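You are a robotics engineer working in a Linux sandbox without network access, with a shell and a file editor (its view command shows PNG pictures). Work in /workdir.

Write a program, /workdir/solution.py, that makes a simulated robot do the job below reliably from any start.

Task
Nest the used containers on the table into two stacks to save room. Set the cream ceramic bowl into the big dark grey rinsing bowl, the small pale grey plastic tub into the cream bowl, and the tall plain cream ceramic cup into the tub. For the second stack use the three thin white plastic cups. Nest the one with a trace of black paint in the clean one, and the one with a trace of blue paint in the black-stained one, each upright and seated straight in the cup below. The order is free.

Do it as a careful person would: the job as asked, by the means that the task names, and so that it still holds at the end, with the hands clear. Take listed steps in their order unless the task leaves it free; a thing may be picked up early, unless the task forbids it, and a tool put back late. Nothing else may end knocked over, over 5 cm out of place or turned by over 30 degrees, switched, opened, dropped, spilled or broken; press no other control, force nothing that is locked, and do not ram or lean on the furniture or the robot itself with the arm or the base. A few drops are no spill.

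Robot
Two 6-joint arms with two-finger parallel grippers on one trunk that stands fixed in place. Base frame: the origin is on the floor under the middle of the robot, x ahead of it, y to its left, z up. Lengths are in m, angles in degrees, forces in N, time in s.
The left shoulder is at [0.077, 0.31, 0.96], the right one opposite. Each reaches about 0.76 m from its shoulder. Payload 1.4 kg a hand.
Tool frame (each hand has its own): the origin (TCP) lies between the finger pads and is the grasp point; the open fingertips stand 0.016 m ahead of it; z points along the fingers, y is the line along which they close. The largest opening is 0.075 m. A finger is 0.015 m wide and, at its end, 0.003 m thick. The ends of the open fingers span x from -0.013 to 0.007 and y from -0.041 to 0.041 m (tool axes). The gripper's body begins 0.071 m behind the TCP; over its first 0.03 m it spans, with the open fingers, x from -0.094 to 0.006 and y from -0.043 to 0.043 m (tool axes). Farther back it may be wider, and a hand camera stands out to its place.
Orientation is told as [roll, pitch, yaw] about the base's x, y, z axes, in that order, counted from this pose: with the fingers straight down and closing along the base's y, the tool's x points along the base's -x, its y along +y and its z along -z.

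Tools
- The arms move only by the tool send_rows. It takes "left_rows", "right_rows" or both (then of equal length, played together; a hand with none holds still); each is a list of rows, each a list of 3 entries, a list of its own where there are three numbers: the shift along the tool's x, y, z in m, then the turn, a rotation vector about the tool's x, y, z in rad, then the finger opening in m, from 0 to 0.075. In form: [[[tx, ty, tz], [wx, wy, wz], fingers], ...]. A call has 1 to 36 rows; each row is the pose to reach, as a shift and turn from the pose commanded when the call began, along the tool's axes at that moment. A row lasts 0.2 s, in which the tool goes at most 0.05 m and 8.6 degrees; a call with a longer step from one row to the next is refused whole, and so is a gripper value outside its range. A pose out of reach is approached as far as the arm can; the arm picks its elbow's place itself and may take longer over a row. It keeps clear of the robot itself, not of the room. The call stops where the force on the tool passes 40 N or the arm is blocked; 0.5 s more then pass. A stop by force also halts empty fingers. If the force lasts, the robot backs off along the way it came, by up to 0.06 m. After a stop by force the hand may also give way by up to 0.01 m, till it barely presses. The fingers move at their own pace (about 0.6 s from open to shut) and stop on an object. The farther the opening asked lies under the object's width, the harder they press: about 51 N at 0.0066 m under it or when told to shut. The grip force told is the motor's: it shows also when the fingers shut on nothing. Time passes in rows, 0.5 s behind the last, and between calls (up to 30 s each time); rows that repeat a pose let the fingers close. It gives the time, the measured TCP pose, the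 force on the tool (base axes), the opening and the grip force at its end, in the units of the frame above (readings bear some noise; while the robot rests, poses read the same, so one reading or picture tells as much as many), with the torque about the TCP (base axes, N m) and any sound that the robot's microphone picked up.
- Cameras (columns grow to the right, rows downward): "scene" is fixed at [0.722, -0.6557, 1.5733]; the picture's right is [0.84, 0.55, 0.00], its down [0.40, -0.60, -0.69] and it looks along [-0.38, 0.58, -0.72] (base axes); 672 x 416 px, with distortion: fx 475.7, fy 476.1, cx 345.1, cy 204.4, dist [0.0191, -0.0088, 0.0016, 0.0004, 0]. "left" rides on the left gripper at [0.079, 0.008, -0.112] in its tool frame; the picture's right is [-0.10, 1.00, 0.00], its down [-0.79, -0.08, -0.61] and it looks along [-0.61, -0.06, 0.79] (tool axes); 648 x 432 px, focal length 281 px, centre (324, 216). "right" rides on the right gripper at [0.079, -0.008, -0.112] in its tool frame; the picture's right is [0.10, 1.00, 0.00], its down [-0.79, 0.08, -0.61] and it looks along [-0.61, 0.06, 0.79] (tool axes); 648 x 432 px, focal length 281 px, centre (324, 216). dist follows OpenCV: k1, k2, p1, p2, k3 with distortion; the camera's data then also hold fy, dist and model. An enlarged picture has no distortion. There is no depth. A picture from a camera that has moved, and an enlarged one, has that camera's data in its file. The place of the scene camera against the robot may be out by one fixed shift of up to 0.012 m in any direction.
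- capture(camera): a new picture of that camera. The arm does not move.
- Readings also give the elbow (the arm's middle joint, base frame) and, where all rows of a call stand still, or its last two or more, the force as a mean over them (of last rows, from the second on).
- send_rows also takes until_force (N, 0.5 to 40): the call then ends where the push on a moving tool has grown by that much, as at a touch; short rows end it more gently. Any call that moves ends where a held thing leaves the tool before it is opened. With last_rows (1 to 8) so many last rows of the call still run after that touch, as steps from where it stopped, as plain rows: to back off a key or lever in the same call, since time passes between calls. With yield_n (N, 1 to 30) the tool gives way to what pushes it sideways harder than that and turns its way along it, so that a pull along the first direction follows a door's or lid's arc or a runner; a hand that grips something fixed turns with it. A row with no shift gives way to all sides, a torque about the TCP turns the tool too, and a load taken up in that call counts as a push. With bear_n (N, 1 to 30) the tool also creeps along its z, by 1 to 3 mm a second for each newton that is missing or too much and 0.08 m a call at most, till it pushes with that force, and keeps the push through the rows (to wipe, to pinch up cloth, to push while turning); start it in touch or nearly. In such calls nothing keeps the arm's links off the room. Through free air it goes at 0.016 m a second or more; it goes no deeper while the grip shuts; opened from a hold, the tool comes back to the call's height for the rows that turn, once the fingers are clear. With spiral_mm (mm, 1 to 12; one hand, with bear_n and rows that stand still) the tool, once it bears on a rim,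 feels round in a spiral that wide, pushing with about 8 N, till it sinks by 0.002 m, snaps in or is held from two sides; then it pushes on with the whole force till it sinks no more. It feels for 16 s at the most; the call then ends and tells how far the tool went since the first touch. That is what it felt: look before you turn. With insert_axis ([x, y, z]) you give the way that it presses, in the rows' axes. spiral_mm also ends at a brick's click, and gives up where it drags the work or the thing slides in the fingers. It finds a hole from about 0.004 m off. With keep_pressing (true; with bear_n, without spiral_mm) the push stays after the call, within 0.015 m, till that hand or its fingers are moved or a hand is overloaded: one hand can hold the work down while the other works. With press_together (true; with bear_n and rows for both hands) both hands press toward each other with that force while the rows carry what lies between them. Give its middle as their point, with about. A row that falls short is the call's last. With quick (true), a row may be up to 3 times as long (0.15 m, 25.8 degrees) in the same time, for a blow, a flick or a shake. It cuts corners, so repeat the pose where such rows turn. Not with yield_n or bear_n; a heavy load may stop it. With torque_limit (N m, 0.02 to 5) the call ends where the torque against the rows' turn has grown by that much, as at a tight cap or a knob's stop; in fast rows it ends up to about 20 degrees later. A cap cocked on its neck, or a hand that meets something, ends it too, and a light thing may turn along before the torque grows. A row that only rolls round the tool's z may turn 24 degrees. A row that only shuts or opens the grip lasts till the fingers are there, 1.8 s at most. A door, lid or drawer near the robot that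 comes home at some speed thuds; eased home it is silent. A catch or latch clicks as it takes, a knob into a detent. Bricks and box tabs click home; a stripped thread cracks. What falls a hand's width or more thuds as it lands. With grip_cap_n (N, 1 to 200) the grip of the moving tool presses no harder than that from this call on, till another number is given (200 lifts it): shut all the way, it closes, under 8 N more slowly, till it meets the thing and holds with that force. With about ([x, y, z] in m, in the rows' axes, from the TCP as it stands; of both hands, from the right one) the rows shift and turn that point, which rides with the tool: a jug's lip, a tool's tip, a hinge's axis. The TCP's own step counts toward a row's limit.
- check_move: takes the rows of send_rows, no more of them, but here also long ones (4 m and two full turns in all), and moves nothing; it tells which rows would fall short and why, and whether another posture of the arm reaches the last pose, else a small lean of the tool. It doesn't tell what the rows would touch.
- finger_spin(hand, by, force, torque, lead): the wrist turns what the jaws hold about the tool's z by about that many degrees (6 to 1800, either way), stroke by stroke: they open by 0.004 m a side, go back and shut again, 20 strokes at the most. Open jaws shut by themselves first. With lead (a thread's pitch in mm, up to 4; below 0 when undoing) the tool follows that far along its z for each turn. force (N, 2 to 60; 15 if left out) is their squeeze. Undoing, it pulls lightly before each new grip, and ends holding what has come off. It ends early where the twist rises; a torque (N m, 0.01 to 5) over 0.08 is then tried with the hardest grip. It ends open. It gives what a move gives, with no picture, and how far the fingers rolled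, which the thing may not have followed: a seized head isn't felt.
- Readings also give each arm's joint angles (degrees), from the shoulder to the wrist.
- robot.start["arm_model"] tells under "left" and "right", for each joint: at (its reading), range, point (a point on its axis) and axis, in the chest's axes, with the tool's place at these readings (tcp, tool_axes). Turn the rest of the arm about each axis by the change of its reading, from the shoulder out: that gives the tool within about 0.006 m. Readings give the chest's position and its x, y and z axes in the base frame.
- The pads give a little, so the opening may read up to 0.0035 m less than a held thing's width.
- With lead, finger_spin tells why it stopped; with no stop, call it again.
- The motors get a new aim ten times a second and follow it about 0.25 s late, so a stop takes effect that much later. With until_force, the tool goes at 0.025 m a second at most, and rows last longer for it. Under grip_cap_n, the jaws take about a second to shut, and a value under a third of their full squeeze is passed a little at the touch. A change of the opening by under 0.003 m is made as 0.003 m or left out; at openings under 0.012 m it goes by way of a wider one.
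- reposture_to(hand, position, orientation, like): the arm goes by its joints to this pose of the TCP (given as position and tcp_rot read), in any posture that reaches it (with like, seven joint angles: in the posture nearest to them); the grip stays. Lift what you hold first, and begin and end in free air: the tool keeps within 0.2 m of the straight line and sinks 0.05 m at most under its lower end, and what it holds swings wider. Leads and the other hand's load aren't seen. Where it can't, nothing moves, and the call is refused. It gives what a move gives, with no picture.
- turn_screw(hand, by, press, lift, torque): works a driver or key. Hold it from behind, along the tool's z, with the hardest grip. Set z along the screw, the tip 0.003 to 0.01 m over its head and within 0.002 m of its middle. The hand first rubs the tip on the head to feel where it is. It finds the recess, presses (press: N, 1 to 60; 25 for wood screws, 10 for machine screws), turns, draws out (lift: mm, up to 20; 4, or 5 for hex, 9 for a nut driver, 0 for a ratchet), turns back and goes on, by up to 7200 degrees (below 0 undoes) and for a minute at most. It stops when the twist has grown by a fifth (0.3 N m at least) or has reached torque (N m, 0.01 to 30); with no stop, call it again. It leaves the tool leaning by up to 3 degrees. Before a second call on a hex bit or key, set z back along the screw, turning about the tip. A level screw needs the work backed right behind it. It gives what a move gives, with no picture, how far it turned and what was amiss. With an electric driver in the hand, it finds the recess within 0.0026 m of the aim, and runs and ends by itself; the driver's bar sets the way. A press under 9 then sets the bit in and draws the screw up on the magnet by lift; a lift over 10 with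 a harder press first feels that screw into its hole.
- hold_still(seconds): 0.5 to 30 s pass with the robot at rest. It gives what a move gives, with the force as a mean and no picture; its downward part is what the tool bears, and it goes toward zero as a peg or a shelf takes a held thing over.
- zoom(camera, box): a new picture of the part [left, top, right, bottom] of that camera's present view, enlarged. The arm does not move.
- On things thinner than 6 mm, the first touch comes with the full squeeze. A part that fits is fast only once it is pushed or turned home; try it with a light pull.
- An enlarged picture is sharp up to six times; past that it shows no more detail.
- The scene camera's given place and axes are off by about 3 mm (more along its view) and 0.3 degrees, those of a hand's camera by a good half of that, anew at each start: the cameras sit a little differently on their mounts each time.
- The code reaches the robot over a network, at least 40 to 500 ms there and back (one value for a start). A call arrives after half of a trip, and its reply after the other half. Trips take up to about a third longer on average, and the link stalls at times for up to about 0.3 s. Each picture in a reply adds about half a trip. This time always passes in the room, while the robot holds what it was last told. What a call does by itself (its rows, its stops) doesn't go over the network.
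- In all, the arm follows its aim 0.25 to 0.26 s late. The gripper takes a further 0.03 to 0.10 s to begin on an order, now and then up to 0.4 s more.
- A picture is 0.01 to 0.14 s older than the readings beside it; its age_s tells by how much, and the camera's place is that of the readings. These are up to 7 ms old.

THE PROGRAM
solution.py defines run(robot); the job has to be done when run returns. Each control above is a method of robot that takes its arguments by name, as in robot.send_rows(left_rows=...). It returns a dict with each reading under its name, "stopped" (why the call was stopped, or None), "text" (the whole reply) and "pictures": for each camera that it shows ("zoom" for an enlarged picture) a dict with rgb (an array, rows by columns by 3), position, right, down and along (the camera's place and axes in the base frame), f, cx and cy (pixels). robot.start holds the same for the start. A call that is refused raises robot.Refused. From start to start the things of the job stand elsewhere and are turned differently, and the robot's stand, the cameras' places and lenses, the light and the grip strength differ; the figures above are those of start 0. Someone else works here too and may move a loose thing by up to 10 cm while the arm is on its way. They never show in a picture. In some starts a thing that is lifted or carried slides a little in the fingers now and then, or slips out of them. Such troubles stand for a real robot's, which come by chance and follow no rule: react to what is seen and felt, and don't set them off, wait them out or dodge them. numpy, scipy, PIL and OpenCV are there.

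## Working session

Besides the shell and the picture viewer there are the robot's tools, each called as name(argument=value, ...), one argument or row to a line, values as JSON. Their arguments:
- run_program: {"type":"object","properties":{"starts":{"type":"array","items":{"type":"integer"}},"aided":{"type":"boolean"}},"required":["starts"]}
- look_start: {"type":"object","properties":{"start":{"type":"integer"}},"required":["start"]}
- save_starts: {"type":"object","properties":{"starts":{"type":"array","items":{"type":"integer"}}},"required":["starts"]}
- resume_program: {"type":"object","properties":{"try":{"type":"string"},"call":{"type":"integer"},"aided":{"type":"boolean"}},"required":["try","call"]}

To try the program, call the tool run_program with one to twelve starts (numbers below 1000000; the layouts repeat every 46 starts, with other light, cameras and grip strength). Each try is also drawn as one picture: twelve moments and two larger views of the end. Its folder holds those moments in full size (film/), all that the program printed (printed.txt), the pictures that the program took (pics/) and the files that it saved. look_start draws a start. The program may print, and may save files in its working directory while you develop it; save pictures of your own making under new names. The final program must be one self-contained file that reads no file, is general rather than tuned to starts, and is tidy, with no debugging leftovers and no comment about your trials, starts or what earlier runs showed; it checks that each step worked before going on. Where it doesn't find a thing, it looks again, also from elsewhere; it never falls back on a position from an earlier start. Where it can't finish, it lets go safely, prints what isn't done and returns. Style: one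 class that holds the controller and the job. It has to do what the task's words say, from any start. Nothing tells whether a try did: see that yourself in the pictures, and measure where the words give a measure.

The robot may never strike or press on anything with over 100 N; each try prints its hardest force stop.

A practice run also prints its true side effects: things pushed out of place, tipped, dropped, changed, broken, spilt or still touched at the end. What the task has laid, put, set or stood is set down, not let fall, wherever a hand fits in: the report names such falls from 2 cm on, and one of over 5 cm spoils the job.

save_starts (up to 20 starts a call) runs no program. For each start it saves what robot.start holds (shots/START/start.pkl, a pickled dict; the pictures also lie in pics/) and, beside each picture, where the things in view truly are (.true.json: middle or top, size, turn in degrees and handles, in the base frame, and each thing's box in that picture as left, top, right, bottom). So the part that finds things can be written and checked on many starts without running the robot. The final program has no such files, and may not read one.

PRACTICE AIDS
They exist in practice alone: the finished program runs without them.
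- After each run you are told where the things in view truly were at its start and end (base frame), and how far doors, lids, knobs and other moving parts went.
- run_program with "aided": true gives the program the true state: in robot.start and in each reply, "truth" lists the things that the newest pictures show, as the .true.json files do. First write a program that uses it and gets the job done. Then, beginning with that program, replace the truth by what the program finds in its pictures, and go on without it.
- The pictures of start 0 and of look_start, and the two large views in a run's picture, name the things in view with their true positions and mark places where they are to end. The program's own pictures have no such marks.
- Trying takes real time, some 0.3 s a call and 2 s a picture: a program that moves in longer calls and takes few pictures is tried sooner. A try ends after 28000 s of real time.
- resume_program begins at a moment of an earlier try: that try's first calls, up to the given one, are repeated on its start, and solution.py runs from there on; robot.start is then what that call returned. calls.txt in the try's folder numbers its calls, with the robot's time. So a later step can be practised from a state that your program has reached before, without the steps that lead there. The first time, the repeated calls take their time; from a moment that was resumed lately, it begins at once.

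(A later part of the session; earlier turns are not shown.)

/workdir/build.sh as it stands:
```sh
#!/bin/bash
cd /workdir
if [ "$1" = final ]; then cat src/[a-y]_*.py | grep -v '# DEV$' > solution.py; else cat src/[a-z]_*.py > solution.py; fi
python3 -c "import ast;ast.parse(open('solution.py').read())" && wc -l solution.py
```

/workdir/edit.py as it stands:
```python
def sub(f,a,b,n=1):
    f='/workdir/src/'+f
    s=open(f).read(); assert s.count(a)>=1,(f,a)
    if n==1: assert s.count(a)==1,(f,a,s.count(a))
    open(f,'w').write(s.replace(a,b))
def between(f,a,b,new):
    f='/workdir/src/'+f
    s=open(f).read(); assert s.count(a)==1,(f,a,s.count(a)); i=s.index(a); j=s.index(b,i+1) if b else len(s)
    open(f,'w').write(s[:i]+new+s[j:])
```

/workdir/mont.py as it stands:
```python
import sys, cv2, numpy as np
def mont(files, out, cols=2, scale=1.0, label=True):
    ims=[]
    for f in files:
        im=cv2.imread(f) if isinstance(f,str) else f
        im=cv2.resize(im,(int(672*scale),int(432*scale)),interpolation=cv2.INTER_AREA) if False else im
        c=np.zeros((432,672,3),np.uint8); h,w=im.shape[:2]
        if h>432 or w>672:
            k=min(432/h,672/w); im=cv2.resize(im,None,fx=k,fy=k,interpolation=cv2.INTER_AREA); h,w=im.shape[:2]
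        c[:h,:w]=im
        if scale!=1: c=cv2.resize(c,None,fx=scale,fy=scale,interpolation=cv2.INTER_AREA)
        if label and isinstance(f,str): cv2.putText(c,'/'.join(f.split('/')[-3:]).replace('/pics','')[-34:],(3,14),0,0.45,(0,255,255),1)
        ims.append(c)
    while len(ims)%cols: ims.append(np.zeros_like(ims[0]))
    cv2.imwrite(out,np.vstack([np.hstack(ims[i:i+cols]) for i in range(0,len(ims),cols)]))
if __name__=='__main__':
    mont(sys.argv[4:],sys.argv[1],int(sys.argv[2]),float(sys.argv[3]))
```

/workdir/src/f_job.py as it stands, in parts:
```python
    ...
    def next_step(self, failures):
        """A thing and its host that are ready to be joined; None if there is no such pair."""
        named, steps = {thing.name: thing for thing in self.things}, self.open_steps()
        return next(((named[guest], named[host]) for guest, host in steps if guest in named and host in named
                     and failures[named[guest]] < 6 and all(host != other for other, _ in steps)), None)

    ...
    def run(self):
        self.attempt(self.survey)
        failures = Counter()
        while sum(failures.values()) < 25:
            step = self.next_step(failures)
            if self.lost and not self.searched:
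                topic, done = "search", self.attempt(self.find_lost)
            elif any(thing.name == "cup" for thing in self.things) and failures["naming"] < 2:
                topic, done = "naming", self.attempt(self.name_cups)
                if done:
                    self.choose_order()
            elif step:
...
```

```bash
cd /workdir && for r in runs/042_*; do echo $r; grep "^c.* look_at\|!!\|Setback" $r/log.txt | cut -c1-110; done; python3 mont.py pics/m.png 3 0.8 $(for s in 77 76 122; do ls runs/042_start$s/v*.jpg | tail -3; done)
```

```text
runs/042_start100
c16 t29 l look_at:1162 sup0.60/447 d[ 0.8 -0.3 -2.6] [0.2 0.4 0.1] w75.0 g0 F[ 4. -3.  0.] 
c19 t34 l look_at:1162 sup0.66/433 d[ 2.1  2.  -1.1] [ 0.2  0.  -0.3] w75.0 g0 F[-2.  5. -3.] 
runs/042_start116
c19 t30 r look_at:1162 sup0.70/336 d[-0.6  1.1  1.9] [ 0.4 -0.1 -0. ] w74.9 g0 F[ 2.  2. -0.] 
c22 t34 r look_at:1162 sup0.71/397 d[-0.4 -0.3 -2. ] [ 0.  -0.3  0.2] w74.9 g0 F[2. 1. 0.] 
c25 t40 r look_at:1162 sup0.66/537 d[ 1.6 -1.3 -1.4] [-0.9 -0.1 -0.3] w74.9 g0 F[9. 5. 2.] 
runs/042_start120
c16 t32 r look_at:1162 sup0.65/370 d[-1.6  5.3  2.8] [0.1 0.2 0.2] w75.0 g0 F[-0.  1.  0.] 
c19 t37 r look_at:1162 sup0.67/431 d[-2.4 -1.5 -2.3] [-0.2  0.   0.2] w75.0 g0 F[-3. -1.  1.] 
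c22 t41 r look_at:1162 sup0.71/167 d[ 1.5  2.6 -1.3] [0.3 0.  0.1] w75.0 g0 F[8. 0. 1.] 
runs/042_start122
c15 t29 r look_at:1162 sup0.71/275 d[1.4 0.4 1.1] [ 0.2 -0.  -0.3] w75.0 g0 F[7. 0. 3.] 
runs/042_start123
c15 t26 l look_at:1162 sup0.65/556 d[ 1.5  4.2 -2. ] [0.2 0.3 0. ] w75.0 g0 F[ 3. -2.  2.] 
c22 t47 r look_at:1162 sup0.72/167 d[ 0.3 -0.2  3.4] [ 0.2 -0.3  0. ] w75.0 g0 F[-6.  1.  0.] 
runs/042_start169
c15 t32 l look_at:1162 sup0.67/558 d[1.3 1.6 0.3] [0.3 0.2 0.1] w75.0 g0 F[-8.  6. -0.] 
c22 t56 r look_at:1162 sup0.74/167 d[-3.   0.1  2.9] [0.2 0.2 0.1] w75.0 g0 F[-15.   1.  -2.] 
runs/042_start54
c32 t43 r look_at:1162 sup0.57/674 d[-4.4  3.8  3.3] [-0.2  0.1  0.3] w75.0 g0 F[6. 2. 2.] 
runs/042_start70
c37 t48 l look_at:1162 sup0.73/453 d[ 1.6 -0.4 -2.6] [-0.  -0.5  0.1] w75.0 g0 F[ 3. -4.  1.] 
c43 t65 r look_at:1162 sup0.57/365 d[-0.9  1.6 -0.6] [ 0.3 -0.1  0.3] w75.0 g0 F[-9. -2. -3.] 
c46 t69 r look_at:1162 sup0.66/336 d[-5.5 -3.5  0.8] [-0.1 -0.8  0.7] w75.0 g0 F[3. 2. 1.] 
runs/042_start74
c18 t32 r look_at:1162 sup0.71/372 d[-2.   2.8  0.9] [ 0.1 -0.2 -0. ] w75.0 g0 F[1. 1. 0.] 
c21 t36 r look_at:1162 sup0.70/438 d[-0.8 -3.5 -0.6] [-0.1 -0.   0.2] w75.0 g0 F[-5. -1.  1.] 
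c24 t40 r look_at:1162 sup0.78/161 d[-1.   0.9 -0.8] [0.2 0.  0.1] w75.0 g0 F[ 0. -0.  0.] 
runs/042_start76
c17 t32 r look_at:1162 sup0.66/335 d[-2.4  0.7 -0. ] [-0.1  0.3 -0.1] w74.9 g0 F[-4. -0.  0.] 
c20 t37 r look_at:1162 sup0.68/228 d[-0.4 -0.1 -0.7] [-0.2  0.3 -0.8] w74.9 g0 F[-4. -1. -0.] 
runs/042_start77
c14 t25 l look_at:1162 sup0.66/567 d[-4.   0.1 -2.2] [-0.   0.3 -0.2] w74.9 g0 F[-7.  5. -0.] 
c20 t46 r look_at:1162 sup0.66/166 d[-0.1  1.3  1.7] [0.  0.4 0. ] w74.9 g0 F[-6.  1. -1.] 
runs/042_start79
c28 t34 r look_at:1162 sup0.67/349 d[1.3 0.2 0.7] [ 0.8 -0.4  0.3] w75.2 g0 F[-1.  1. -0.] 
c30 t38 r look_at:1162 sup0.70/330 d[ 0.7 -1.1 -0.5] [ 0.1 -0.1 -0. ] w75.2 g0 F[-9. -0. -2.] 
c32 t42 r look_at:1162 sup0.66/469 d[0.5 1.8 0.9] [-0.3 -0.2 -0.5] w75.2 g0 F[ 0.  0. -1.] 
```

View /workdir/pics/m.png

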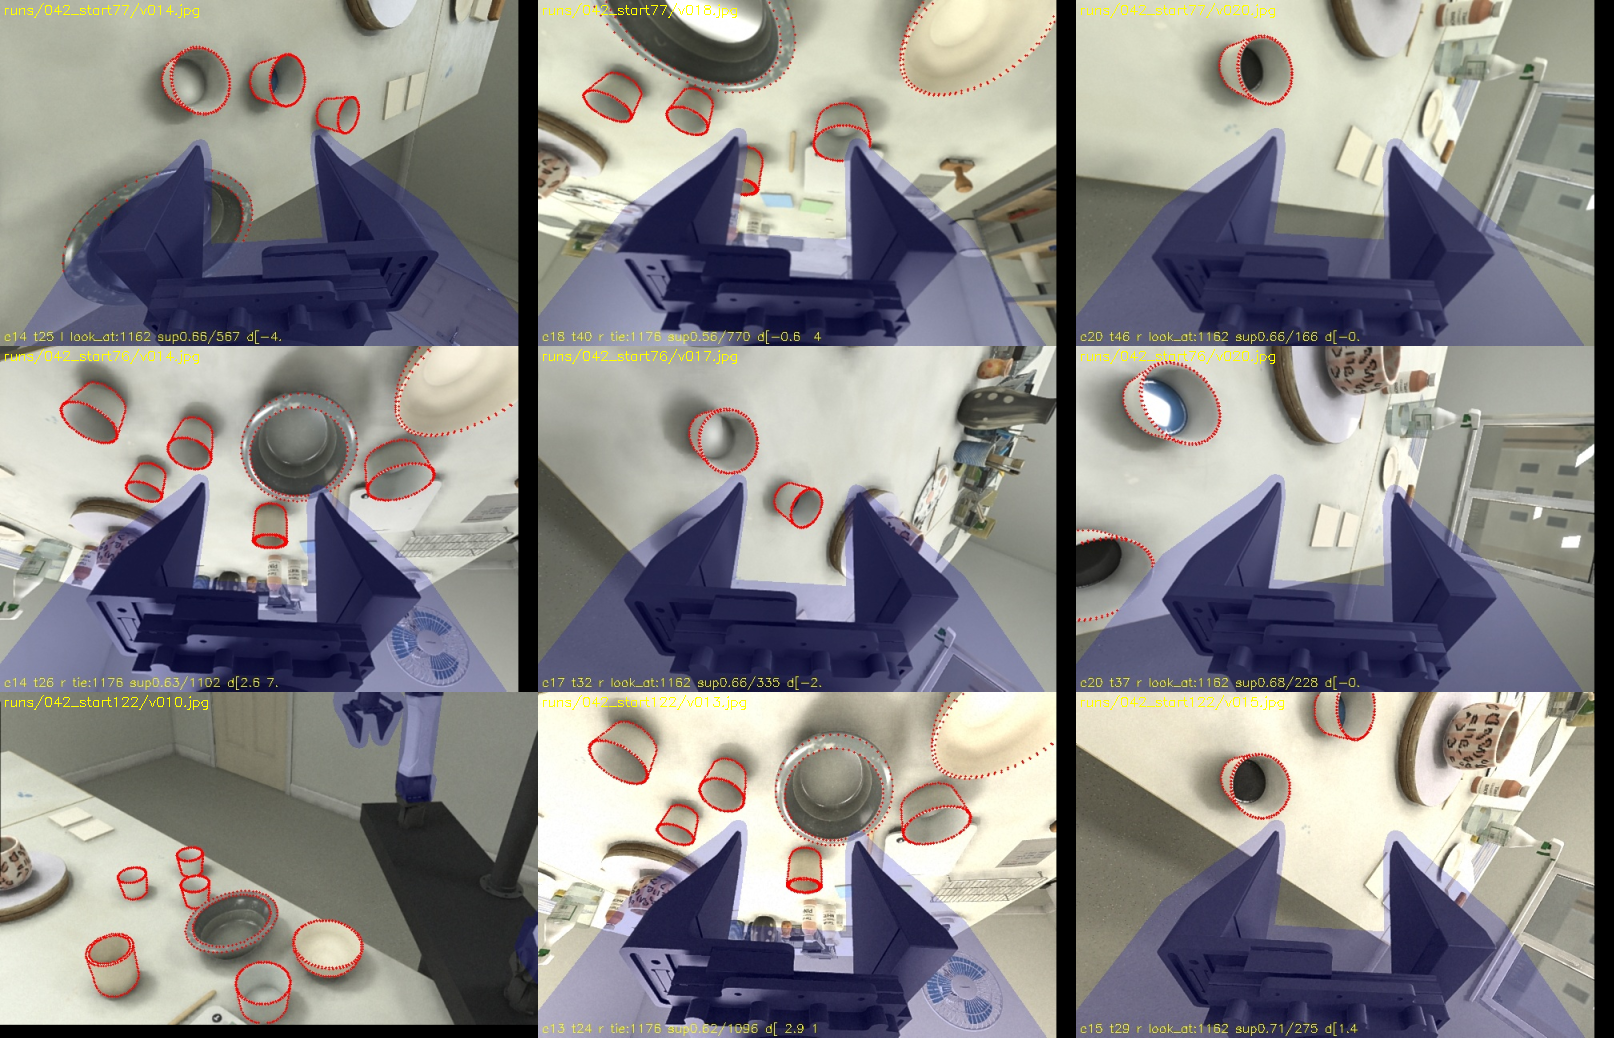

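```bash
cd /workdir && grep "PLAN\|Setback\|advance:\|EFFORT" runs/041_start31/log.txt | cut -c1-230; echo; for r in runs/039_start31 runs/040_start74 runs/039_start28 runs/039_start30; do echo $r; grep "PLAN.*cup\|Setback\|advance:.*\(black\|blue\)\|EFFORT" $r/log.txt | cut -c1-230; done
```

```text
PLAN bowl ('bowl', 'right', 20, -1, 1.56, 'carry', array([286.5, 143. ]), False) cpu 0.4
c78 t102 r advance:1758 sup0.38/128 d[ 1.1  0.1 -1.4] [ 0.  -0.1 -0.1] w5.9 g59 F[-0.  0. -5.] | grip0.53/117 [-1.1 -4.1 -0.6] [2.1 1.  0.8] lean3.5 z0.7795 bowl@[282. 131.] z0.778 t3 y-122
Setback: the basin is no longer where it was.
PLAN bowl ('bowl', 'left', 20, 1, 1.72, 'carry', array([296.3, 166.2]), False) cpu 0.5
PLAN bowl ('bowl', 'left', 20, 1, 1.6, 'carry', array([296.3, 166.2]), False) cpu 0.4
c130 t181 l advance:1758 sup0.44/88 d[-1.  -0.1 -0.5] [-0.4  0.3  0.2] w5.6 g59 F[-1. -0. -6.] | grip0.57/121 [ 3.9  3.9 -0.3] [-0.8  1.4  2.6] lean2.7 z0.7818 bowl@[287. 165.] z0.781 t2 y-127
PLAN tub ('tub', 'left', 40, -1, 0.8, 'carry', array([487.6, 205.4]), False) cpu 0.3
c170 t234 l advance:1758 sup0.56/541 d[ 0.3  0.  -0.2] [ 0.2 -0.6 -0.3] w4.1 g59 F[-3.  0. -3.] | grip0.58/133 [ 2.2 -1.7 -4.1] [-2.7 -0.3 -0.2] lean2.8 z0.7862 tub@[478. 200.] z0.788 t2 y-42
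PLAN mug ('mug', 'left', 55, -1, 1.85, 'carry', array([733.5, 166.8]), False) cpu 0.3
c212 t293 l advance:1758 sup0.60/461 d[-1.5  0.6 -3.3] [-0.3  0.8  0.2] w8.1 g60 F[-2.  1. -4.] | grip0.69/54 [-1.8  1.9  2.3] [ 1.  -2.3  0.7] lean0.9 z0.7777 mug@[727. 161.] z0.780 t4 y4
PLAN black cup ('black cup', 'right', 60, -1, 7.38, 'drag', array([ 798.2, -263.2]), array([ 680.2, -235.4])) cpu 8.3
PLAN black cup ('black cup', 'right', 55, 1, 6.64, 'carry', array([ 684.4, -239.8]), False) cpu 0.5
c285 t411 r advance:1758 sup0.52/384 d[-1.4 -0.9 -1.4] [ 0.1  0.5 -0.5] w4.8 g58 F[-2. -0. -2.] | grip0.84/77 [-5.   0.3  5.8] [-1.2 -1.7 -2.5] lean0.4 z0.7821 black@[ 683. -243.] z0.784 t2 y142
PLAN blue cup ('blue cup', 'right', 55, 1, 8.93, 'drag', array([747., -98.]), array([ 691.5, -209.1])) cpu 7.4
PLAN blue cup ('blue cup', 'right', 50, -1, 1.05, 'carry', array([ 697.3, -200.5]), array([422.3,  74.5])) cpu 15.5
c348 t517 r advance:1758 sup0.00/0 d[ 0. -0.  0.] [-0.  0.  0.] w5.2 g59 F[ 3.  0. -2.] | grip0.87/71 [-0.1 -1.9  0.2] [-0.6 -0.8  1.9] lean2.0 z0.7816 blue@[ 697. -206.] z0.785 t1 y138
PLAN blue cup ('blue cup', 'left', 55, -1, 4.0, 'carry', array([425.3,  79.9]), False) cpu 0.7
c377 t571 l advance:1758 sup0.52/70 d[0.6 0.8 0.1] [ 0.3 -0.1  0.2] w5.6 g59 F[ 2. -2. -2.] | grip0.85/68 [ 0.7 -0.9 -2.7] [-1.6 -1.4  1.4] lean2.7 z0.7861 blue@[415.  70.] z0.786 t3 y170
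Setback: the blue cup can't be set into the black cup as it is held.
PLAN blue cup ('blue cup', 'left', 55, 1, 3.87, 'carry', array([423.2,  79. ]), False) cpu 0.6
c403 t601 l advance:1758 sup0.51/144 d[-0.1  0.1 -0. ] [-0.  -0.1  0. ] w6.3 g60 F[-0.  1. -2.] | grip0.73/73 [ 0.7  1.5 -2.7] [ 2.  -3.3 -1.4] lean4.3 z0.7855 blue@[417.  70.] z0.785 t3 y171
Setback: the blue cup can't be set into the black cup as it is held.
PLAN blue cup ('blue cup', 'left', 60, -1, 4.32, 'carry', array([422.8,  79.3]), False) cpu 0.8
c429 t631 l advance:1758 sup0.53/90 d[-0.5  1.1  0.1] [ 0.3 -0.1  0.2] w4.8 g60 F[ 0. -0. -4.] | grip0.75/131 [ 3.1 -1.2 -1.3] [ -1.5 -10.7  -0.1] lean10.1 z0.7761 blue@[417.  71.] z0.776 t10 y167
Setback: the blue cup can't be set into the black cup as it is held.
PLAN blue cup ('blue cup', 'left', 60, 1, 4.29, 'carry', array([426.4,  77.9]), False) cpu 0.7
c457 t665 l advance:1758 sup0.55/132 d[-0.3 -0.2 -0. ] [-0.   0.  -0.1] w6.3 g59 F[ 1.  0. -3.] | grip0.76/67 [ 0.5  0.3 -1.9] [ 0.7 -2.6 -0.1] lean2.6 z0.7834 blue@[418.  71.] z0.785 t5 y163
Setback: the black cup is out of reach as the blue cup now hangs in the fingers.
Setback: the blue cup can't be set into the black cup as it is held.
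PLAN blue cup ('blue cup', 'left', 60, -1, 4.91, 'carry', array([430.9,  74.9]), False) cpu 0.7
c496 t723 l advance:1758 sup0.61/58 d[-0.4 -0.  -0.4] [-0.1  0.1 -0. ] w6.3 g59 F[ 0.  0. -4.] | grip0.79/67 [ 2.1 -1.4 -4.2] [-1.3 -2.7  0. ] lean2.8 z0.7855 blue@[424.  67.] z0.786 t4 y166

runs/039_start31
EFFORT black cup 24.3
EFFORT bowl 26.6
PLAN black cup ('clean cup', 'left', 50, 1, 2.0, 'drag', array([672.4,   3.9]), array([636.8,  19.4])) cpu 1.6
PLAN black cup ('clean cup', 'left', 50, 1, 1.8, 'drag', array([672.4,   3.9]), array([636.8,  19.4])) cpu 1.4
PLAN black cup ('black cup', 'right', 60, 1, 9.45, 'drag', array([ 805.5, -266. ]), array([ 687.5, -231.3])) cpu 6.4
PLAN black cup ('black cup', 'right', 50, 1, 1.12, 'carry', array([ 684.4, -246.2]), False) cpu 0.3
c120 t188 r advance:1738 sup0.63/227 d[-1.8 -1.3 -0.2] [-0.1  0.5 -0.4] w5.6 g59 F[-0. -0. -3.] | grip0.80/73 [-1.4  0.6  4.2] [-1.2  3.   0.2] lean3.7 z0.7853 black@[ 669. -252.] z0.785 t0 y64
PLAN blue cup ('blue cup', 'right', 60, 1, 5.25, 'drag', array([752.4, -98.7]), array([ 689.9, -202.9])) cpu 15.7
PLAN blue cup ('blue cup', 'right', 50, -1, 1.34, 'carry', array([ 691.2, -198.1]), False) cpu 0.3
c193 t310 r advance:1738 sup0.00/0 d[ 0. -0.  0.] [-0.  0.  0.] w5.2 g59 F[ 3.  0. -1.] | grip0.78/124 [ 0.8 -1.5 -0.2] [ 0.4 -2.8  1.4] lean2.3 z0.7848 blue@[ 682. -210.] z0.785 t1 y155
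Setback: the tub is no longer where it was.
runs/040_start74
EFFORT black cup 18.7
EFFORT bowl 18.7
PLAN black cup ('black cup', 'right', 55, 1, 2.16, 'carry', array([ 607.2, -230.4]), False) cpu 0.5
c175 t258 r advance:1753 sup0.56/323 d[-1.6 -0.1 -0.5] [-0.2  0.2  0.2] w5.0 g60 F[ 1.  0. -2.] | grip0.82/76 [-0.9  1.   1.4] [ 0.2 -0.6 -1.2] lean1.6 z0.7835 black@[ 603. -236.] z0.784 t1 y-65
PLAN blue cup ('blue cup', 'right', 65, -1, 10.06, 'drag', array([ 812. , -270.7]), array([ 687. , -270.7])) cpu 7.7
PLAN blue cup ('blue cup', 'right', 55, 1, 2.3, 'carry', array([ 695.5, -270.4]), False) cpu 0.4
c291 t405 r advance:1753 sup0.69/191 d[ 0.6  2.  -0.6] [-0.2  0.2  0.3] w4.3 g60 F[-2.  0. -2.] | grip0.75/136 [-1.2 -0.1  4.3] [ 0.5 -5.2 -2.5] lean5.0 z0.7799 blue@[ 702. -272.] z0.782 t5 y21
runs/039_start28
EFFORT black cup 16.8
EFFORT bowl 16.8
Setback: the tub is no longer where it was.
PLAN black cup ('black cup', 'right', 50, 1, 1.38, 'carry', array([ 598.7, -232. ]), False) cpu 0.4
c200 t283 r advance:1738 sup0.62/308 d[-1. -1. -0.] [-0.5  0.2  0.2] w4.2 g60 F[ 0. -0. -2.] | grip0.76/131 [ 2.3  0.4 -2.9] [ 1.6 -2.   0. ] lean1.8 z0.7856 black@[ 600. -237.] z0.785 t2 y-74
PLAN blue cup ('blue cup', 'right', 60, 1, 7.66, 'drag', array([ 803.1, -272.2]), array([ 678.1, -272.2])) cpu 7.6
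PLAN blue cup ('blue cup', 'right', 50, 1, 1.73, 'carry', array([ 672.3, -284.3]), False) cpu 0.4
c278 t393 r advance:1738 sup0.68/189 d[-1.  -0.7 -1.3] [-0.3  0.4 -0.1] w4.6 g60 F[ 0.  2. -1.] | grip0.80/131 [ 0.7  0.9 -3.2] [ 2.3 -2.2 -2.2] lean3.9 z0.7864 blue@[ 669. -290.] z0.785 t3 y-48
Setback: the blue cup can't be set into the black cup as it is held.
PLAN blue cup ('blue cup', 'right', 50, -1, 1.74, 'carry', array([ 663.5, -265.9]), False) cpu 0.4
c305 t425 r advance:1738 sup0.70/109 d[-0.8  0.4 -1.1] [-0.3  0.2  0.2] w4.2 g59 F[ 1. -0. -2.] | grip0.79/128 [ 1.1 -0.6 -2.9] [-2.1 -2.   1.2] lean2.8 z0.7835 blue@[ 663. -270.] z0.783 t2 y-44
Setback: the blue cup can't be set into the black cup as it is held.
PLAN blue cup ('blue cup', 'right', 55, 1, 2.08, 'carry', array([ 656.8, -248.9]), False) cpu 0.4
c330 t455 r advance:1738 sup0.67/186 d[-0.8 -0.4 -1.4] [-0.3  0.1  0. ] w4.9 g60 F[ 0. -0. -2.] | grip0.85/69 [ 0.6  0.7 -2.8] [ 1.5 -1.  -1.9] lean2.7 z0.7829 blue@[ 656. -254.] z0.783 t3 y-43
runs/039_start30
EFFORT black cup 15.3
EFFORT bowl 15.3
PLAN black cup ('black cup', 'right', 40, -1, 0.66, 'carry', array([ 662.3, -266.3]), False) cpu 0.3
c180 t262 r advance:1738 sup0.69/148 d[-0.7 -0.1 -0. ] [-0.   0.2 -0.1] w4.0 g58 F[ 6. -1. -3.] | grip0.73/126 [ 1.5 -0.7 -2.2] [-1.4 -1.9  1. ] lean2.2 z0.7856 black@[ 657. -255.] z0.785 t2 y132
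PLAN blue cup ('blue cup', 'right', 65, -1, 11.66, 'drag', array([ 797.1, -172.3]), array([ 699.9, -248.7])) cpu 7.7
PLAN blue cup ('blue cup', 'right', 40, -1, 0.73, 'carry', array([ 698.9, -246.5]), False) cpu 0.3
c261 t377 r advance:1738 sup0.00/0 d[-0.  0.  0.] [-0. -0.  0.] w4.2 g57 F[ 2. -1. -1.] | grip0.75/125 [ 0.3 -0.7 -1.8] [-1.2 -1.3  1.5] lean2.3 z0.7888 blue@[ 689. -228.] z0.787 t3 y-110
```

```bash
cd /workdir && python3 - <<'EOF'
from edit import *
sub('f_job.py','failures[named[guest]] < 6','failures[named[guest]] < 8')
sub('f_job.py','sum(failures.values()) < 25','sum(failures.values()) < 30')
EOF
./build.sh
```

```text
1992 solution.py
```

run_program(
  starts=[77,122,209,210,211,212,213,214,215,216,217,218],
  aided=true,
)

```text
start 77: the simulator could not run this start; take another

start 122: the program ran to its end; ended at 739 s after 399 calls; force stops 0; side effects: water bowl was pushed out of place; picture: runs/043_start122/film.png
truly, at the start (base frame, m): blank bowl middle [0.347, 0.098, 0.778], turned 144.0 degrees; grey rinsing bowl middle [0.539, 0.021, 0.782], turned -135.0 degrees; shard tub middle [0.481, 0.198, 0.78], turned -45.0 degrees; blank cup middle [0.764, 0.129, 0.795], turned 153.0 degrees; black paint cup middle [0.658, -0.255, 0.778], turned 129.0 degrees; mixing cup middle [0.632, -0.12, 0.778], turned -136.0 degrees; blue paint cup middle [0.79, -0.165, 0.778], turned -134.0 degrees; kitchen scale tare button middle [0.565, 0.238, 0.769], slid to -0.0 (shut 0.0, open 0.002); rubber stamp middle [0.346, 0.46, 0.789], turned -45.0 degrees
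truly, at the end (base frame, m): blank bowl middle [0.589, 0.002, 0.785], turned 73.0 degrees; grey rinsing bowl middle [0.589, 0.001, 0.782], turned -108.0 degrees; shard tub middle [0.585, 0.001, 0.802], turned -70.0 degrees; blank cup middle [0.588, 0.001, 0.821], turned 137.0 degrees; black paint cup middle [0.632, -0.123, 0.81], turned 134.0 degrees; mixing cup middle [0.632, -0.123, 0.778], turned -135.0 degrees; blue paint cup middle [0.631, -0.123, 0.842], turned -93.0 degrees
truly, parts that move: kitchen scale tare button slides from 0 (shut) to 2 (open) mm: -0 at the start, -0 to -0 on the way, -0 at the end; lilac turntable turns from 0 (shut) to 360 (open) degrees: -0 at the start, -0 to -0 on the way, -0 at the end
Setback: the bowl slipped out of the fingers.
  at c30 t115
  regain c40 ['basin'] [583.  16. 780.] lean 0 truth [0.577, 0.007, 0.782] 0
  regain c41 ['bowl'] [396.  62. 775.] lean 0 truth [0.39, 0.054, 0.778] 0
Setback: the bowl is no longer where it was.
  at c49 t146
  regain c62 ['bowl'] [395. 119. 775.] lean 0 truth [0.388, 0.111, 0.778] 0
Setback: the mug catches on the tub.
  at c222 t437
END [('mug', 6.8), ('tub', 4.8), ('black', 0.0), ('blue', 0.0), ('bowl', 3.6)] truth [('bowl', 2), ('tub', 7), ('mug', 7), ('blue', 1)]
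END t736 calls 399 cpu 156

start 209: the program did not end by itself; ended at 30 s after 28 calls; force stops 0; side effects: none; picture: runs/043_start209/film.png
truly, at the start (base frame, m): blank bowl middle [0.409, 0.37, 0.778], turned -109.0 degrees; grey rinsing bowl middle [0.463, 0.114, 0.782], turned -10.0 degrees; shard tub middle [0.58, 0.3, 0.78], turned -90.0 degrees; blank cup middle [0.7, -0.072, 0.795], turned 115.0 degrees; black paint cup middle [0.337, -0.239, 0.778], turned -6.0 degrees; mixing cup middle [0.463, -0.056, 0.778], turned 32.0 degrees; blue paint cup middle [0.52, -0.291, 0.778], turned 9.0 degrees; kitchen scale tare button middle [0.668, 0.269, 0.769], slid to -0.0 (shut 0.0, open 0.002)
truly, at the end (base frame, m): blank bowl middle [0.409, 0.37, 0.778], turned -109.0 degrees; grey rinsing bowl middle [0.463, 0.114, 0.782], turned -10.0 degrees; shard tub middle [0.58, 0.3, 0.78], turned -90.0 degrees; blank cup middle [0.7, -0.072, 0.795], turned 115.0 degrees; black paint cup middle [0.337, -0.239, 0.778], turned -6.0 degrees; mixing cup middle [0.463, -0.056, 0.778], turned 32.0 degrees; blue paint cup middle [0.52, -0.291, 0.778], turned 9.0 degrees; blank tile middle [0.45, -0.55, 0.754], turned -90.0 degrees; blank tile middle [0.45, -0.68, 0.754], turned -90.0 degrees; leopard spotted pot middle [0.747, -0.387, 0.845], turned -90.0 degrees; lilac turntable middle [0.739, -0.404, 0.782], turned to -0.0 degrees (shut 0.0, open 360.0); banding wheel middle [0.739, -0.404, 0.761], turned -90.0 degrees
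truly, parts that move: kitchen scale tare button slides from 0 (shut) to 2 (open) mm: -0 at the start, -0 to -0 on the way, -0 at the end; lilac turntable turns from 0 (shut) to 360 (open) degrees: -0 at the start, -0 to -0 on the way, -0 at the end

start 210: the program ran to its end; ended at 444 s after 243 calls; force stops 0; side effects: none; picture: runs/043_start210/film.png
truly, at the start (base frame, m): blank bowl middle [0.414, 0.233, 0.778], turned -85.0 degrees; grey rinsing bowl middle [0.43, -0.029, 0.782], turned -94.0 degrees; shard tub middle [0.58, 0.15, 0.78], turned -90.0 degrees; blank cup middle [0.609, -0.132, 0.795], turned -68.0 degrees; black paint cup middle [0.41, -0.273, 0.778], turned 96.0 degrees; mixing cup middle [0.569, -0.267, 0.778], turned 133.0 degrees; blue paint cup middle [0.487, -0.383, 0.778], turned 35.0 degrees
truly, at the end (base frame, m): blank bowl middle [0.43, -0.032, 0.786], turned -118.0 degrees; grey rinsing bowl middle [0.43, -0.029, 0.782], turned -94.0 degrees; shard tub middle [0.431, -0.029, 0.803], turned -123.0 degrees; blank cup middle [0.43, -0.03, 0.822], turned -47.0 degrees; black paint cup middle [0.575, -0.268, 0.809], turned 99.0 degrees; mixing cup middle [0.575, -0.268, 0.778], turned 132.0 degrees; blue paint cup middle [0.574, -0.268, 0.841], turned 75.0 degrees; blank tile middle [0.45, -0.7, 0.754], turned -90.0 degrees
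truly, parts that move: lilac turntable turns from 0 (shut) to 360 (open) degrees: -0 at the start, -0 to -0 on the way, -0 at the end; kitchen scale tare button slides from 0 (shut) to 2 (open) mm: -0 at the start, -0 to -0 on the way, -0 at the end
Setback: the mug is no longer where it was.
  at c107 t235
  regain c117 ['mug'] [ 644. -180.  799.] lean 0 truth [0.637, -0.178, 0.795] 0
END [('bowl', 4.7), ('tub', 2.9), ('black', 0.0), ('blue', 0.0), ('mug', 2.8)] truth [('bowl', 3), ('tub', 3), ('mug', 3), ('blue', 1)]
END t442 calls 243 cpu 119

start 211: the program did not end by itself; ended at 70 s after 29 calls; force stops 0; side effects: none; picture: runs/043_start211/film.png
truly, at the start (base frame, m): blank bowl middle [0.424, 0.248, 0.778], turned 76.0 degrees; grey rinsing bowl middle [0.437, 0.012, 0.782], turned -179.0 degrees; shard tub middle [0.58, 0.2, 0.78], turned -90.0 degrees; blank cup middle [0.668, -0.003, 0.795], turned 157.0 degrees; black paint cup middle [0.417, -0.319, 0.778], turned -74.0 degrees; mixing cup middle [0.375, -0.168, 0.778], turned 59.0 degrees; blue paint cup middle [0.548, -0.368, 0.778], turned -163.0 degrees
truly, at the end (base frame, m): blank bowl middle [0.424, 0.248, 0.778], turned 76.0 degrees; grey rinsing bowl middle [0.437, 0.012, 0.782], turned -179.0 degrees; shard tub middle [0.58, 0.2, 0.78], turned -90.0 degrees; blank cup middle [0.668, -0.003, 0.795], turned 157.0 degrees; black paint cup middle [0.417, -0.319, 0.778], turned -74.0 degrees; mixing cup middle [0.375, -0.168, 0.778], turned 59.0 degrees; blue paint cup middle [0.548, -0.368, 0.778], turned -163.0 degrees; kitchen scale tare button middle [0.668, 0.169, 0.769], slid to -0.0 (shut 0.0, open 0.002); wooden stirring stick middle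 [0.7, 0.11, 0.754], turned 0.0 degrees; kitchen scale middle [0.75, 0.23, 0.759], turned -86.0 degrees; rubber stamp middle [0.67, 0.48, 0.789], turned -90.0 degrees; blank tile middle [0.45, -0.65, 0.754], turned -90.0 degrees
truly, parts that move: lilac turntable turns from 0 (shut) to 360 (open) degrees: -0 at the start, -0 to -0 on the way, -0 at the end; kitchen scale tare button slides from 0 (shut) to 2 (open) mm: -0 at the start, -0 to -0 on the way, -0 at the end

start 212: the program ran to its end; ended at 584 s after 306 calls; force stops 0; side effects: none; picture: runs/043_start212/film.png
truly, at the start (base frame, m): blank bowl middle [0.339, 0.113, 0.778], turned -116.0 degrees; grey rinsing bowl middle [0.512, -0.029, 0.782], turned -148.0 degrees; shard tub middle [0.481, 0.198, 0.78], turned -45.0 degrees; blank cup middle [0.777, 0.171, 0.795], turned -34.0 degrees; black paint cup middle [0.603, -0.235, 0.778], turned -69.0 degrees; mixing cup middle [0.699, -0.119, 0.778], turned -81.0 degrees; blue paint cup middle [0.808, -0.275, 0.778], turned -3.0 degrees; kitchen scale tare button middle [0.565, 0.239, 0.769], slid to -0.0 (shut 0.0, open 0.002); rubber stamp middle [0.346, 0.46, 0.789], turned -45.0 degrees; wooden stirring stick middle [0.629, 0.219, 0.754], turned 45.0 degrees; kitchen scale middle [0.58, 0.34, 0.759], turned -41.0 degrees
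truly, at the end (base frame, m): blank bowl middle [0.518, -0.029, 0.789], turned 167.0 degrees; grey rinsing bowl middle [0.516, -0.03, 0.782], turned -148.0 degrees; shard tub middle [0.521, -0.028, 0.806], turned -53.0 degrees; blank cup middle [0.519, -0.028, 0.824], turned -24.0 degrees; black paint cup middle [0.699, -0.118, 0.81], turned -44.0 degrees; mixing cup middle [0.699, -0.118, 0.778], turned -82.0 degrees; blue paint cup middle [0.7, -0.118, 0.842], turned 3.0 degrees; rubber stamp middle [0.346, 0.46, 0.789], turned -45.0 degrees; order ticket middle [0.431, 0.545, 0.751], its own corners [[0.356, 0.528, 0.75], [0.423, 0.468, 0.75], [0.506, 0.561, 0.75], [0.439, 0.621, 0.75]], 100% lying open
truly, parts that move: kitchen scale tare button slides from 0 (shut) to 2 (open) mm: -0 at the start, -0 to -0 on the way, -0 at the end; lilac turntable turns from 0 (shut) to 360 (open) degrees: -0 at the start, -0 to -0 on the way, -0 at the end
END [('blue', 0.0), ('black', 0.0), ('bowl', 1.6), ('tub', 3.4), ('mug', 3.9)] truth [('bowl', 2), ('tub', 4), ('mug', 4), ('blue', 1)]
END t582 calls 306 cpu 149

start 213: the program ran to its end; ended at 426 s after 249 calls; force stops 0; side effects: none; picture: runs/043_start213/film.png
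truly, at the start (base frame, m): blank bowl middle [0.395, 0.301, 0.778], turned 25.0 degrees; grey rinsing bowl middle [0.476, 0.051, 0.782], turned 89.0 degrees; shard tub middle [0.58, 0.25, 0.78], turned -90.0 degrees; blank cup middle [0.722, 0.013, 0.795], turned -65.0 degrees; black paint cup middle [0.409, -0.261, 0.778], turned 170.0 degrees; mixing cup middle [0.494, -0.173, 0.778], turned -90.0 degrees; blue paint cup middle [0.548, -0.26, 0.778], turned -176.0 degrees
truly, at the end (base frame, m): blank bowl middle [0.477, 0.051, 0.785], turned -15.0 degrees; grey rinsing bowl middle [0.476, 0.052, 0.782], turned 88.0 degrees; shard tub middle [0.477, 0.05, 0.802], turned -118.0 degrees; blank cup middle [0.476, 0.051, 0.821], turned -57.0 degrees; black paint cup middle [0.497, -0.172, 0.81], turned -180.0 degrees; mixing cup middle [0.497, -0.172, 0.778], turned -89.0 degrees; blue paint cup middle [0.497, -0.172, 0.842], turned -164.0 degrees; blank tile middle [0.45, -0.6, 0.754], turned -90.0 degrees; blank tile middle [0.45, -0.73, 0.754], turned -90.0 degrees
truly, parts that move: lilac turntable turns from 0 (shut) to 360 (open) degrees: -0 at the start, -0 to -0 on the way, -0 at the end; kitchen scale tare button slides from 0 (shut) to 2 (open) mm: -0 at the start, -0 to -0 on the way, -0 at the end
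END [('mug', 2.9), ('bowl', 1.0), ('blue', 0.0), ('tub', 1.9), ('black', 0.0)] truth [('bowl', 1), ('tub', 3), ('mug', 3)]
END t425 calls 249 cpu 120

start 214: the program did not end by itself; ended at 51 s after 27 calls; force stops 0; side effects: none; picture: runs/043_start214/film.png
truly, at the start (base frame, m): blank bowl middle [0.347, 0.098, 0.778], turned 144.0 degrees; grey rinsing bowl middle [0.539, 0.021, 0.782], turned -135.0 degrees; shard tub middle [0.481, 0.198, 0.78], turned -45.0 degrees; blank cup middle [0.764, 0.129, 0.795], turned 153.0 degrees; black paint cup middle [0.658, -0.255, 0.778], turned 129.0 degrees; mixing cup middle [0.632, -0.12, 0.778], turned -136.0 degrees; blue paint cup middle [0.79, -0.165, 0.778], turned -134.0 degrees; kitchen scale tare button middle [0.565, 0.238, 0.769], slid to -0.0 (shut 0.0, open 0.002); rubber stamp middle [0.346, 0.46, 0.789], turned -45.0 degrees; kitchen scale middle [0.58, 0.339, 0.759], turned -41.0 degrees; wooden stirring stick middle [0.629, 0.219, 0.754], turned 45.0 degrees
truly, at the end (base frame, m): blank bowl middle [0.347, 0.098, 0.778], turned 144.0 degrees; grey rinsing bowl middle [0.539, 0.021, 0.782], turned -135.0 degrees; shard tub middle [0.481, 0.198, 0.78], turned -45.0 degrees; blank cup middle [0.764, 0.129, 0.795], turned 153.0 degrees; black paint cup middle [0.658, -0.255, 0.778], turned 129.0 degrees; mixing cup middle [0.632, -0.12, 0.778], turned -136.0 degrees; blue paint cup middle [0.79, -0.165, 0.778], turned -134.0 degrees; rubber stamp middle [0.346, 0.46, 0.789], turned -45.0 degrees; order ticket middle [0.431, 0.544, 0.751], its own corners [[0.356, 0.528, 0.75], [0.423, 0.468, 0.75], [0.507, 0.561, 0.75], [0.44, 0.621, 0.75]], 100% lying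 open
truly, parts that move: kitchen scale tare button slides from 0 (shut) to 2 (open) mm: -0 at the start, -0 to -0 on the way, -0 at the end

start 215: the simulator could not run this start; take another

start 216: the program did not end by itself; ended at 65 s after 34 calls; force stops 0; side effects: blank bowl is still touched; picture: runs/043_start216/film.png
truly, at the start (base frame, m): blank bowl middle [0.385, 0.208, 0.778], turned 135.0 degrees; grey rinsing bowl middle [0.507, -0.068, 0.782], turned -99.0 degrees; shard tub middle [0.58, 0.15, 0.78], turned -90.0 degrees; blank cup middle [0.697, -0.071, 0.795], turned 32.0 degrees; black paint cup middle [0.41, -0.277, 0.778], turned 46.0 degrees; mixing cup middle [0.514, -0.258, 0.778], turned -159.0 degrees; blue paint cup middle [0.512, -0.432, 0.778], turned 40.0 degrees; kitchen scale tare button middle [0.668, 0.119, 0.769], slid to -0.0 (shut 0.0, open 0.002)
truly, at the end (base frame, m): blank bowl middle [0.506, -0.061, 0.875], turned 127.0 degrees; grey rinsing bowl middle [0.507, -0.068, 0.782], turned -99.0 degrees; shard tub middle [0.58, 0.15, 0.78], turned -90.0 degrees; blank cup middle [0.697, -0.071, 0.795], turned 32.0 degrees; black paint cup middle [0.41, -0.277, 0.778], turned 46.0 degrees; mixing cup middle [0.514, -0.258, 0.778], turned -159.0 degrees; blue paint cup middle [0.512, -0.432, 0.778], turned 40.0 degrees; wooden stirring stick middle [0.7, 0.06, 0.754], turned 0.0 degrees; kitchen scale tare button middle [0.668, 0.119, 0.769], slid to -0.0 (shut 0.0, open 0.002); kitchen scale middle [0.75, 0.18, 0.759], turned -86.0 degrees
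truly, parts that move: kitchen scale tare button slides from 0 (shut) to 2 (open) mm: -0 at the start, -0 to -0 on the way, -0 at the end; lilac turntable turns from 0 (shut) to 360 (open) degrees: -0 at the start, -0 to -0 on the way, -0 at the end

start 217: the program ran to its end; ended at 512 s after 288 calls; force stops 0; side effects: none; picture: runs/043_start217/film.png
truly, at the start (base frame, m): blank bowl middle [0.335, 0.236, 0.778], turned -101.0 degrees; grey rinsing bowl middle [0.447, 0.009, 0.782], turned 85.0 degrees; shard tub middle [0.53, 0.2, 0.78], turned -90.0 degrees; blank cup middle [0.689, -0.037, 0.795], turned -174.0 degrees; black paint cup middle [0.292, -0.174, 0.778], turned 170.0 degrees; mixing cup middle [0.484, -0.22, 0.778], turned -87.0 degrees; blue paint cup middle [0.473, -0.348, 0.778], turned -68.0 degrees; kitchen scale tare button middle [0.618, 0.169, 0.769], slid to -0.0 (shut 0.0, open 0.002); wooden stirring stick middle [0.65, 0.11, 0.754], turned 0.0 degrees
truly, at the end (base frame, m): blank bowl middle [0.45, -0.068, 0.786], turned -120.0 degrees; grey rinsing bowl middle [0.449, -0.072, 0.782], turned 85.0 degrees; shard tub middle [0.449, -0.073, 0.803], turned -139.0 degrees; blank cup middle [0.45, -0.072, 0.821], turned 151.0 degrees; black paint cup middle [0.488, -0.216, 0.809], turned 124.0 degrees; mixing cup middle [0.488, -0.216, 0.778], turned -88.0 degrees; blue paint cup middle [0.488, -0.216, 0.84], turned -61.0 degrees; blank tile middle [0.4, -0.65, 0.754], turned -90.0 degrees; blank tile middle [0.4, -0.78, 0.754], turned -90.0 degrees
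truly, parts that move: kitchen scale tare button slides from 0 (shut) to 2 (open) mm: -0 at the start, -0 to -0 on the way, -0 at the end; lilac turntable turns from 0 (shut) to 360 (open) degrees: -0 at the start, -0 to -0 on the way, -0 at the end
Setback: the bowl slipped out of the fingers.
  at c50 t112
  regain c56 ['basin'] [442. -77. 780.] lean 0 truth [0.446, -0.076, 0.782] 0
  regain c57 ['bowl'] [364. 149. 780.] lean 0 truth [0.365, 0.149, 0.778] 0
END [('black', 0.0), ('mug', 4.2), ('tub', 3.8), ('blue', 0.0), ('bowl', 4.6)] truth [('bowl', 4), ('tub', 4), ('mug', 4), ('blue', 1)]
END t510 calls 288 cpu 142

start 218: the simulator could not run this start; take another
```

```bash
cd /workdir; free -g; nproc; cat /sys/fs/cgroup/memory.max /sys/fs/cgroup/memory.peak /sys/fs/cgroup/memory.events 2>/dev/null; for s in 209 211 214 216; do echo == $s; ls runs/043_start$s | head -20 | tr '\n' ' '; echo; tail -4 runs/043_start$s/log.txt | cut -c1-200; tail -3 runs/043_start$s/printed.txt; tail -3 runs/043_start$s/calls.txt | cut -c1-200; done; df -h /workdir /tmp; du -sh runs
```

```text
               total        used        free      shared  buff/cache   available
Mem:               3           0           3           0           0           3
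Swap:              0           0           0
2
== 209
calls.txt film film.png log.txt pics printed.txt solution.py v010.jpg v026.jpg 
SURVEY dz2.2 [('basin', '', [469.0, 115.0]), ('mug', '', [705.0, -70.0]), ('cup', [0.64, 0.0, 0.0], [468.0, -55.0]), ('cup', [0.0, 0.62, 0.0], [342.0, -238.0]), ('bowl', '', [415.0, 371.0]), ('tub', '
c26 t26 r tie:1176 sup0.63/616 d[ 6.8  1.3 -1.1] [-1.8 -1.8  1.2] w75.1 g0 F[-7. -6. -5.] 
26 26.6 s capture
27 29.8 s send_rows
28 30.0 s capture
== 211
calls.txt film film.png log.txt pics printed.txt solution.py v011.jpg v013.jpg v015.jpg v018.jpg v021.jpg v023.jpg v026.jpg 
c23 t63 l grasp:1527 sup0.67/760 d[0.1 0.8 0. ] [ 0.1  0.4 -0.3] w33.3 g0 F[ 5. -3.  1.] 
     place bowl True 0.66/125 [-0.3  0.4  0.1]
c26 t66 l grasp:1530 sup0.67/567 d[ 0.5 -0.4  0.8] [-0.1 -0.1 -0.3] w33.3 g0 F[-3.  1.  2.] 
     place bowl True 0.56/120 [-0.3 -0.1  0.3]
27 68.3 s send_rows
28 69.4 s send_rows
29 69.5 s capture
== 214
calls.txt film film.png log.txt pics printed.txt solution.py v012.jpg 
SURVEY dz7.0 [('cup', [0.53, 0.0, 0.0], [635.0, -116.0]), ('cup', [0.0, 0.6, 0.0], [661.0, -251.0]), ('bowl', '', [350.0, 101.0]), ('basin', '', [541.0, 24.0]), ('mug', '', [766.0, 134.0]), ('tub', ''
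25 48.7 s zoom
26 49.4 s zoom
27 51.1 s zoom
== 216
calls.txt film film.png log.txt pics printed.txt solution.py v011.jpg v013.jpg v016.jpg v019.jpg v022.jpg v026.jpg v030.jpg 
c26 t45 r grasp:1534 sup0.55/213 d[ 0.1 -0.7 -0.4] [-0.2 -0.  -0. ] w33.4 g0 F[-6. -8.  1.] 
     place bowl True 0.54/142 [ 0.1  0.2 -0. ]
        c26 grasp [ 2.4 -1.9  3. ] F [-6. -8.  1.]
c30 t51 r advance:1765 sup0.70/173 d[ 1.1  0.8 -0.5] [-0.   0.2 -0.3] w5.3 g57 F[-2. -3. -5.] | grip0.56/118 [ 1.5 -3.2 -2.5] [ 1.3  0.2 -1. ] lean3.2 z0.7778 bowl@[384. 202.] z0.774 t3 y137
32 63.3 s send_rows
33 64.4 s send_rows
34 64.6 s capture
Filesystem      Size  Used Avail Use% Mounted on
/dev/vda        252G   11G   71G  14% /
/dev/vda        252G   11G   71G  14% /
9.1G	runs
```

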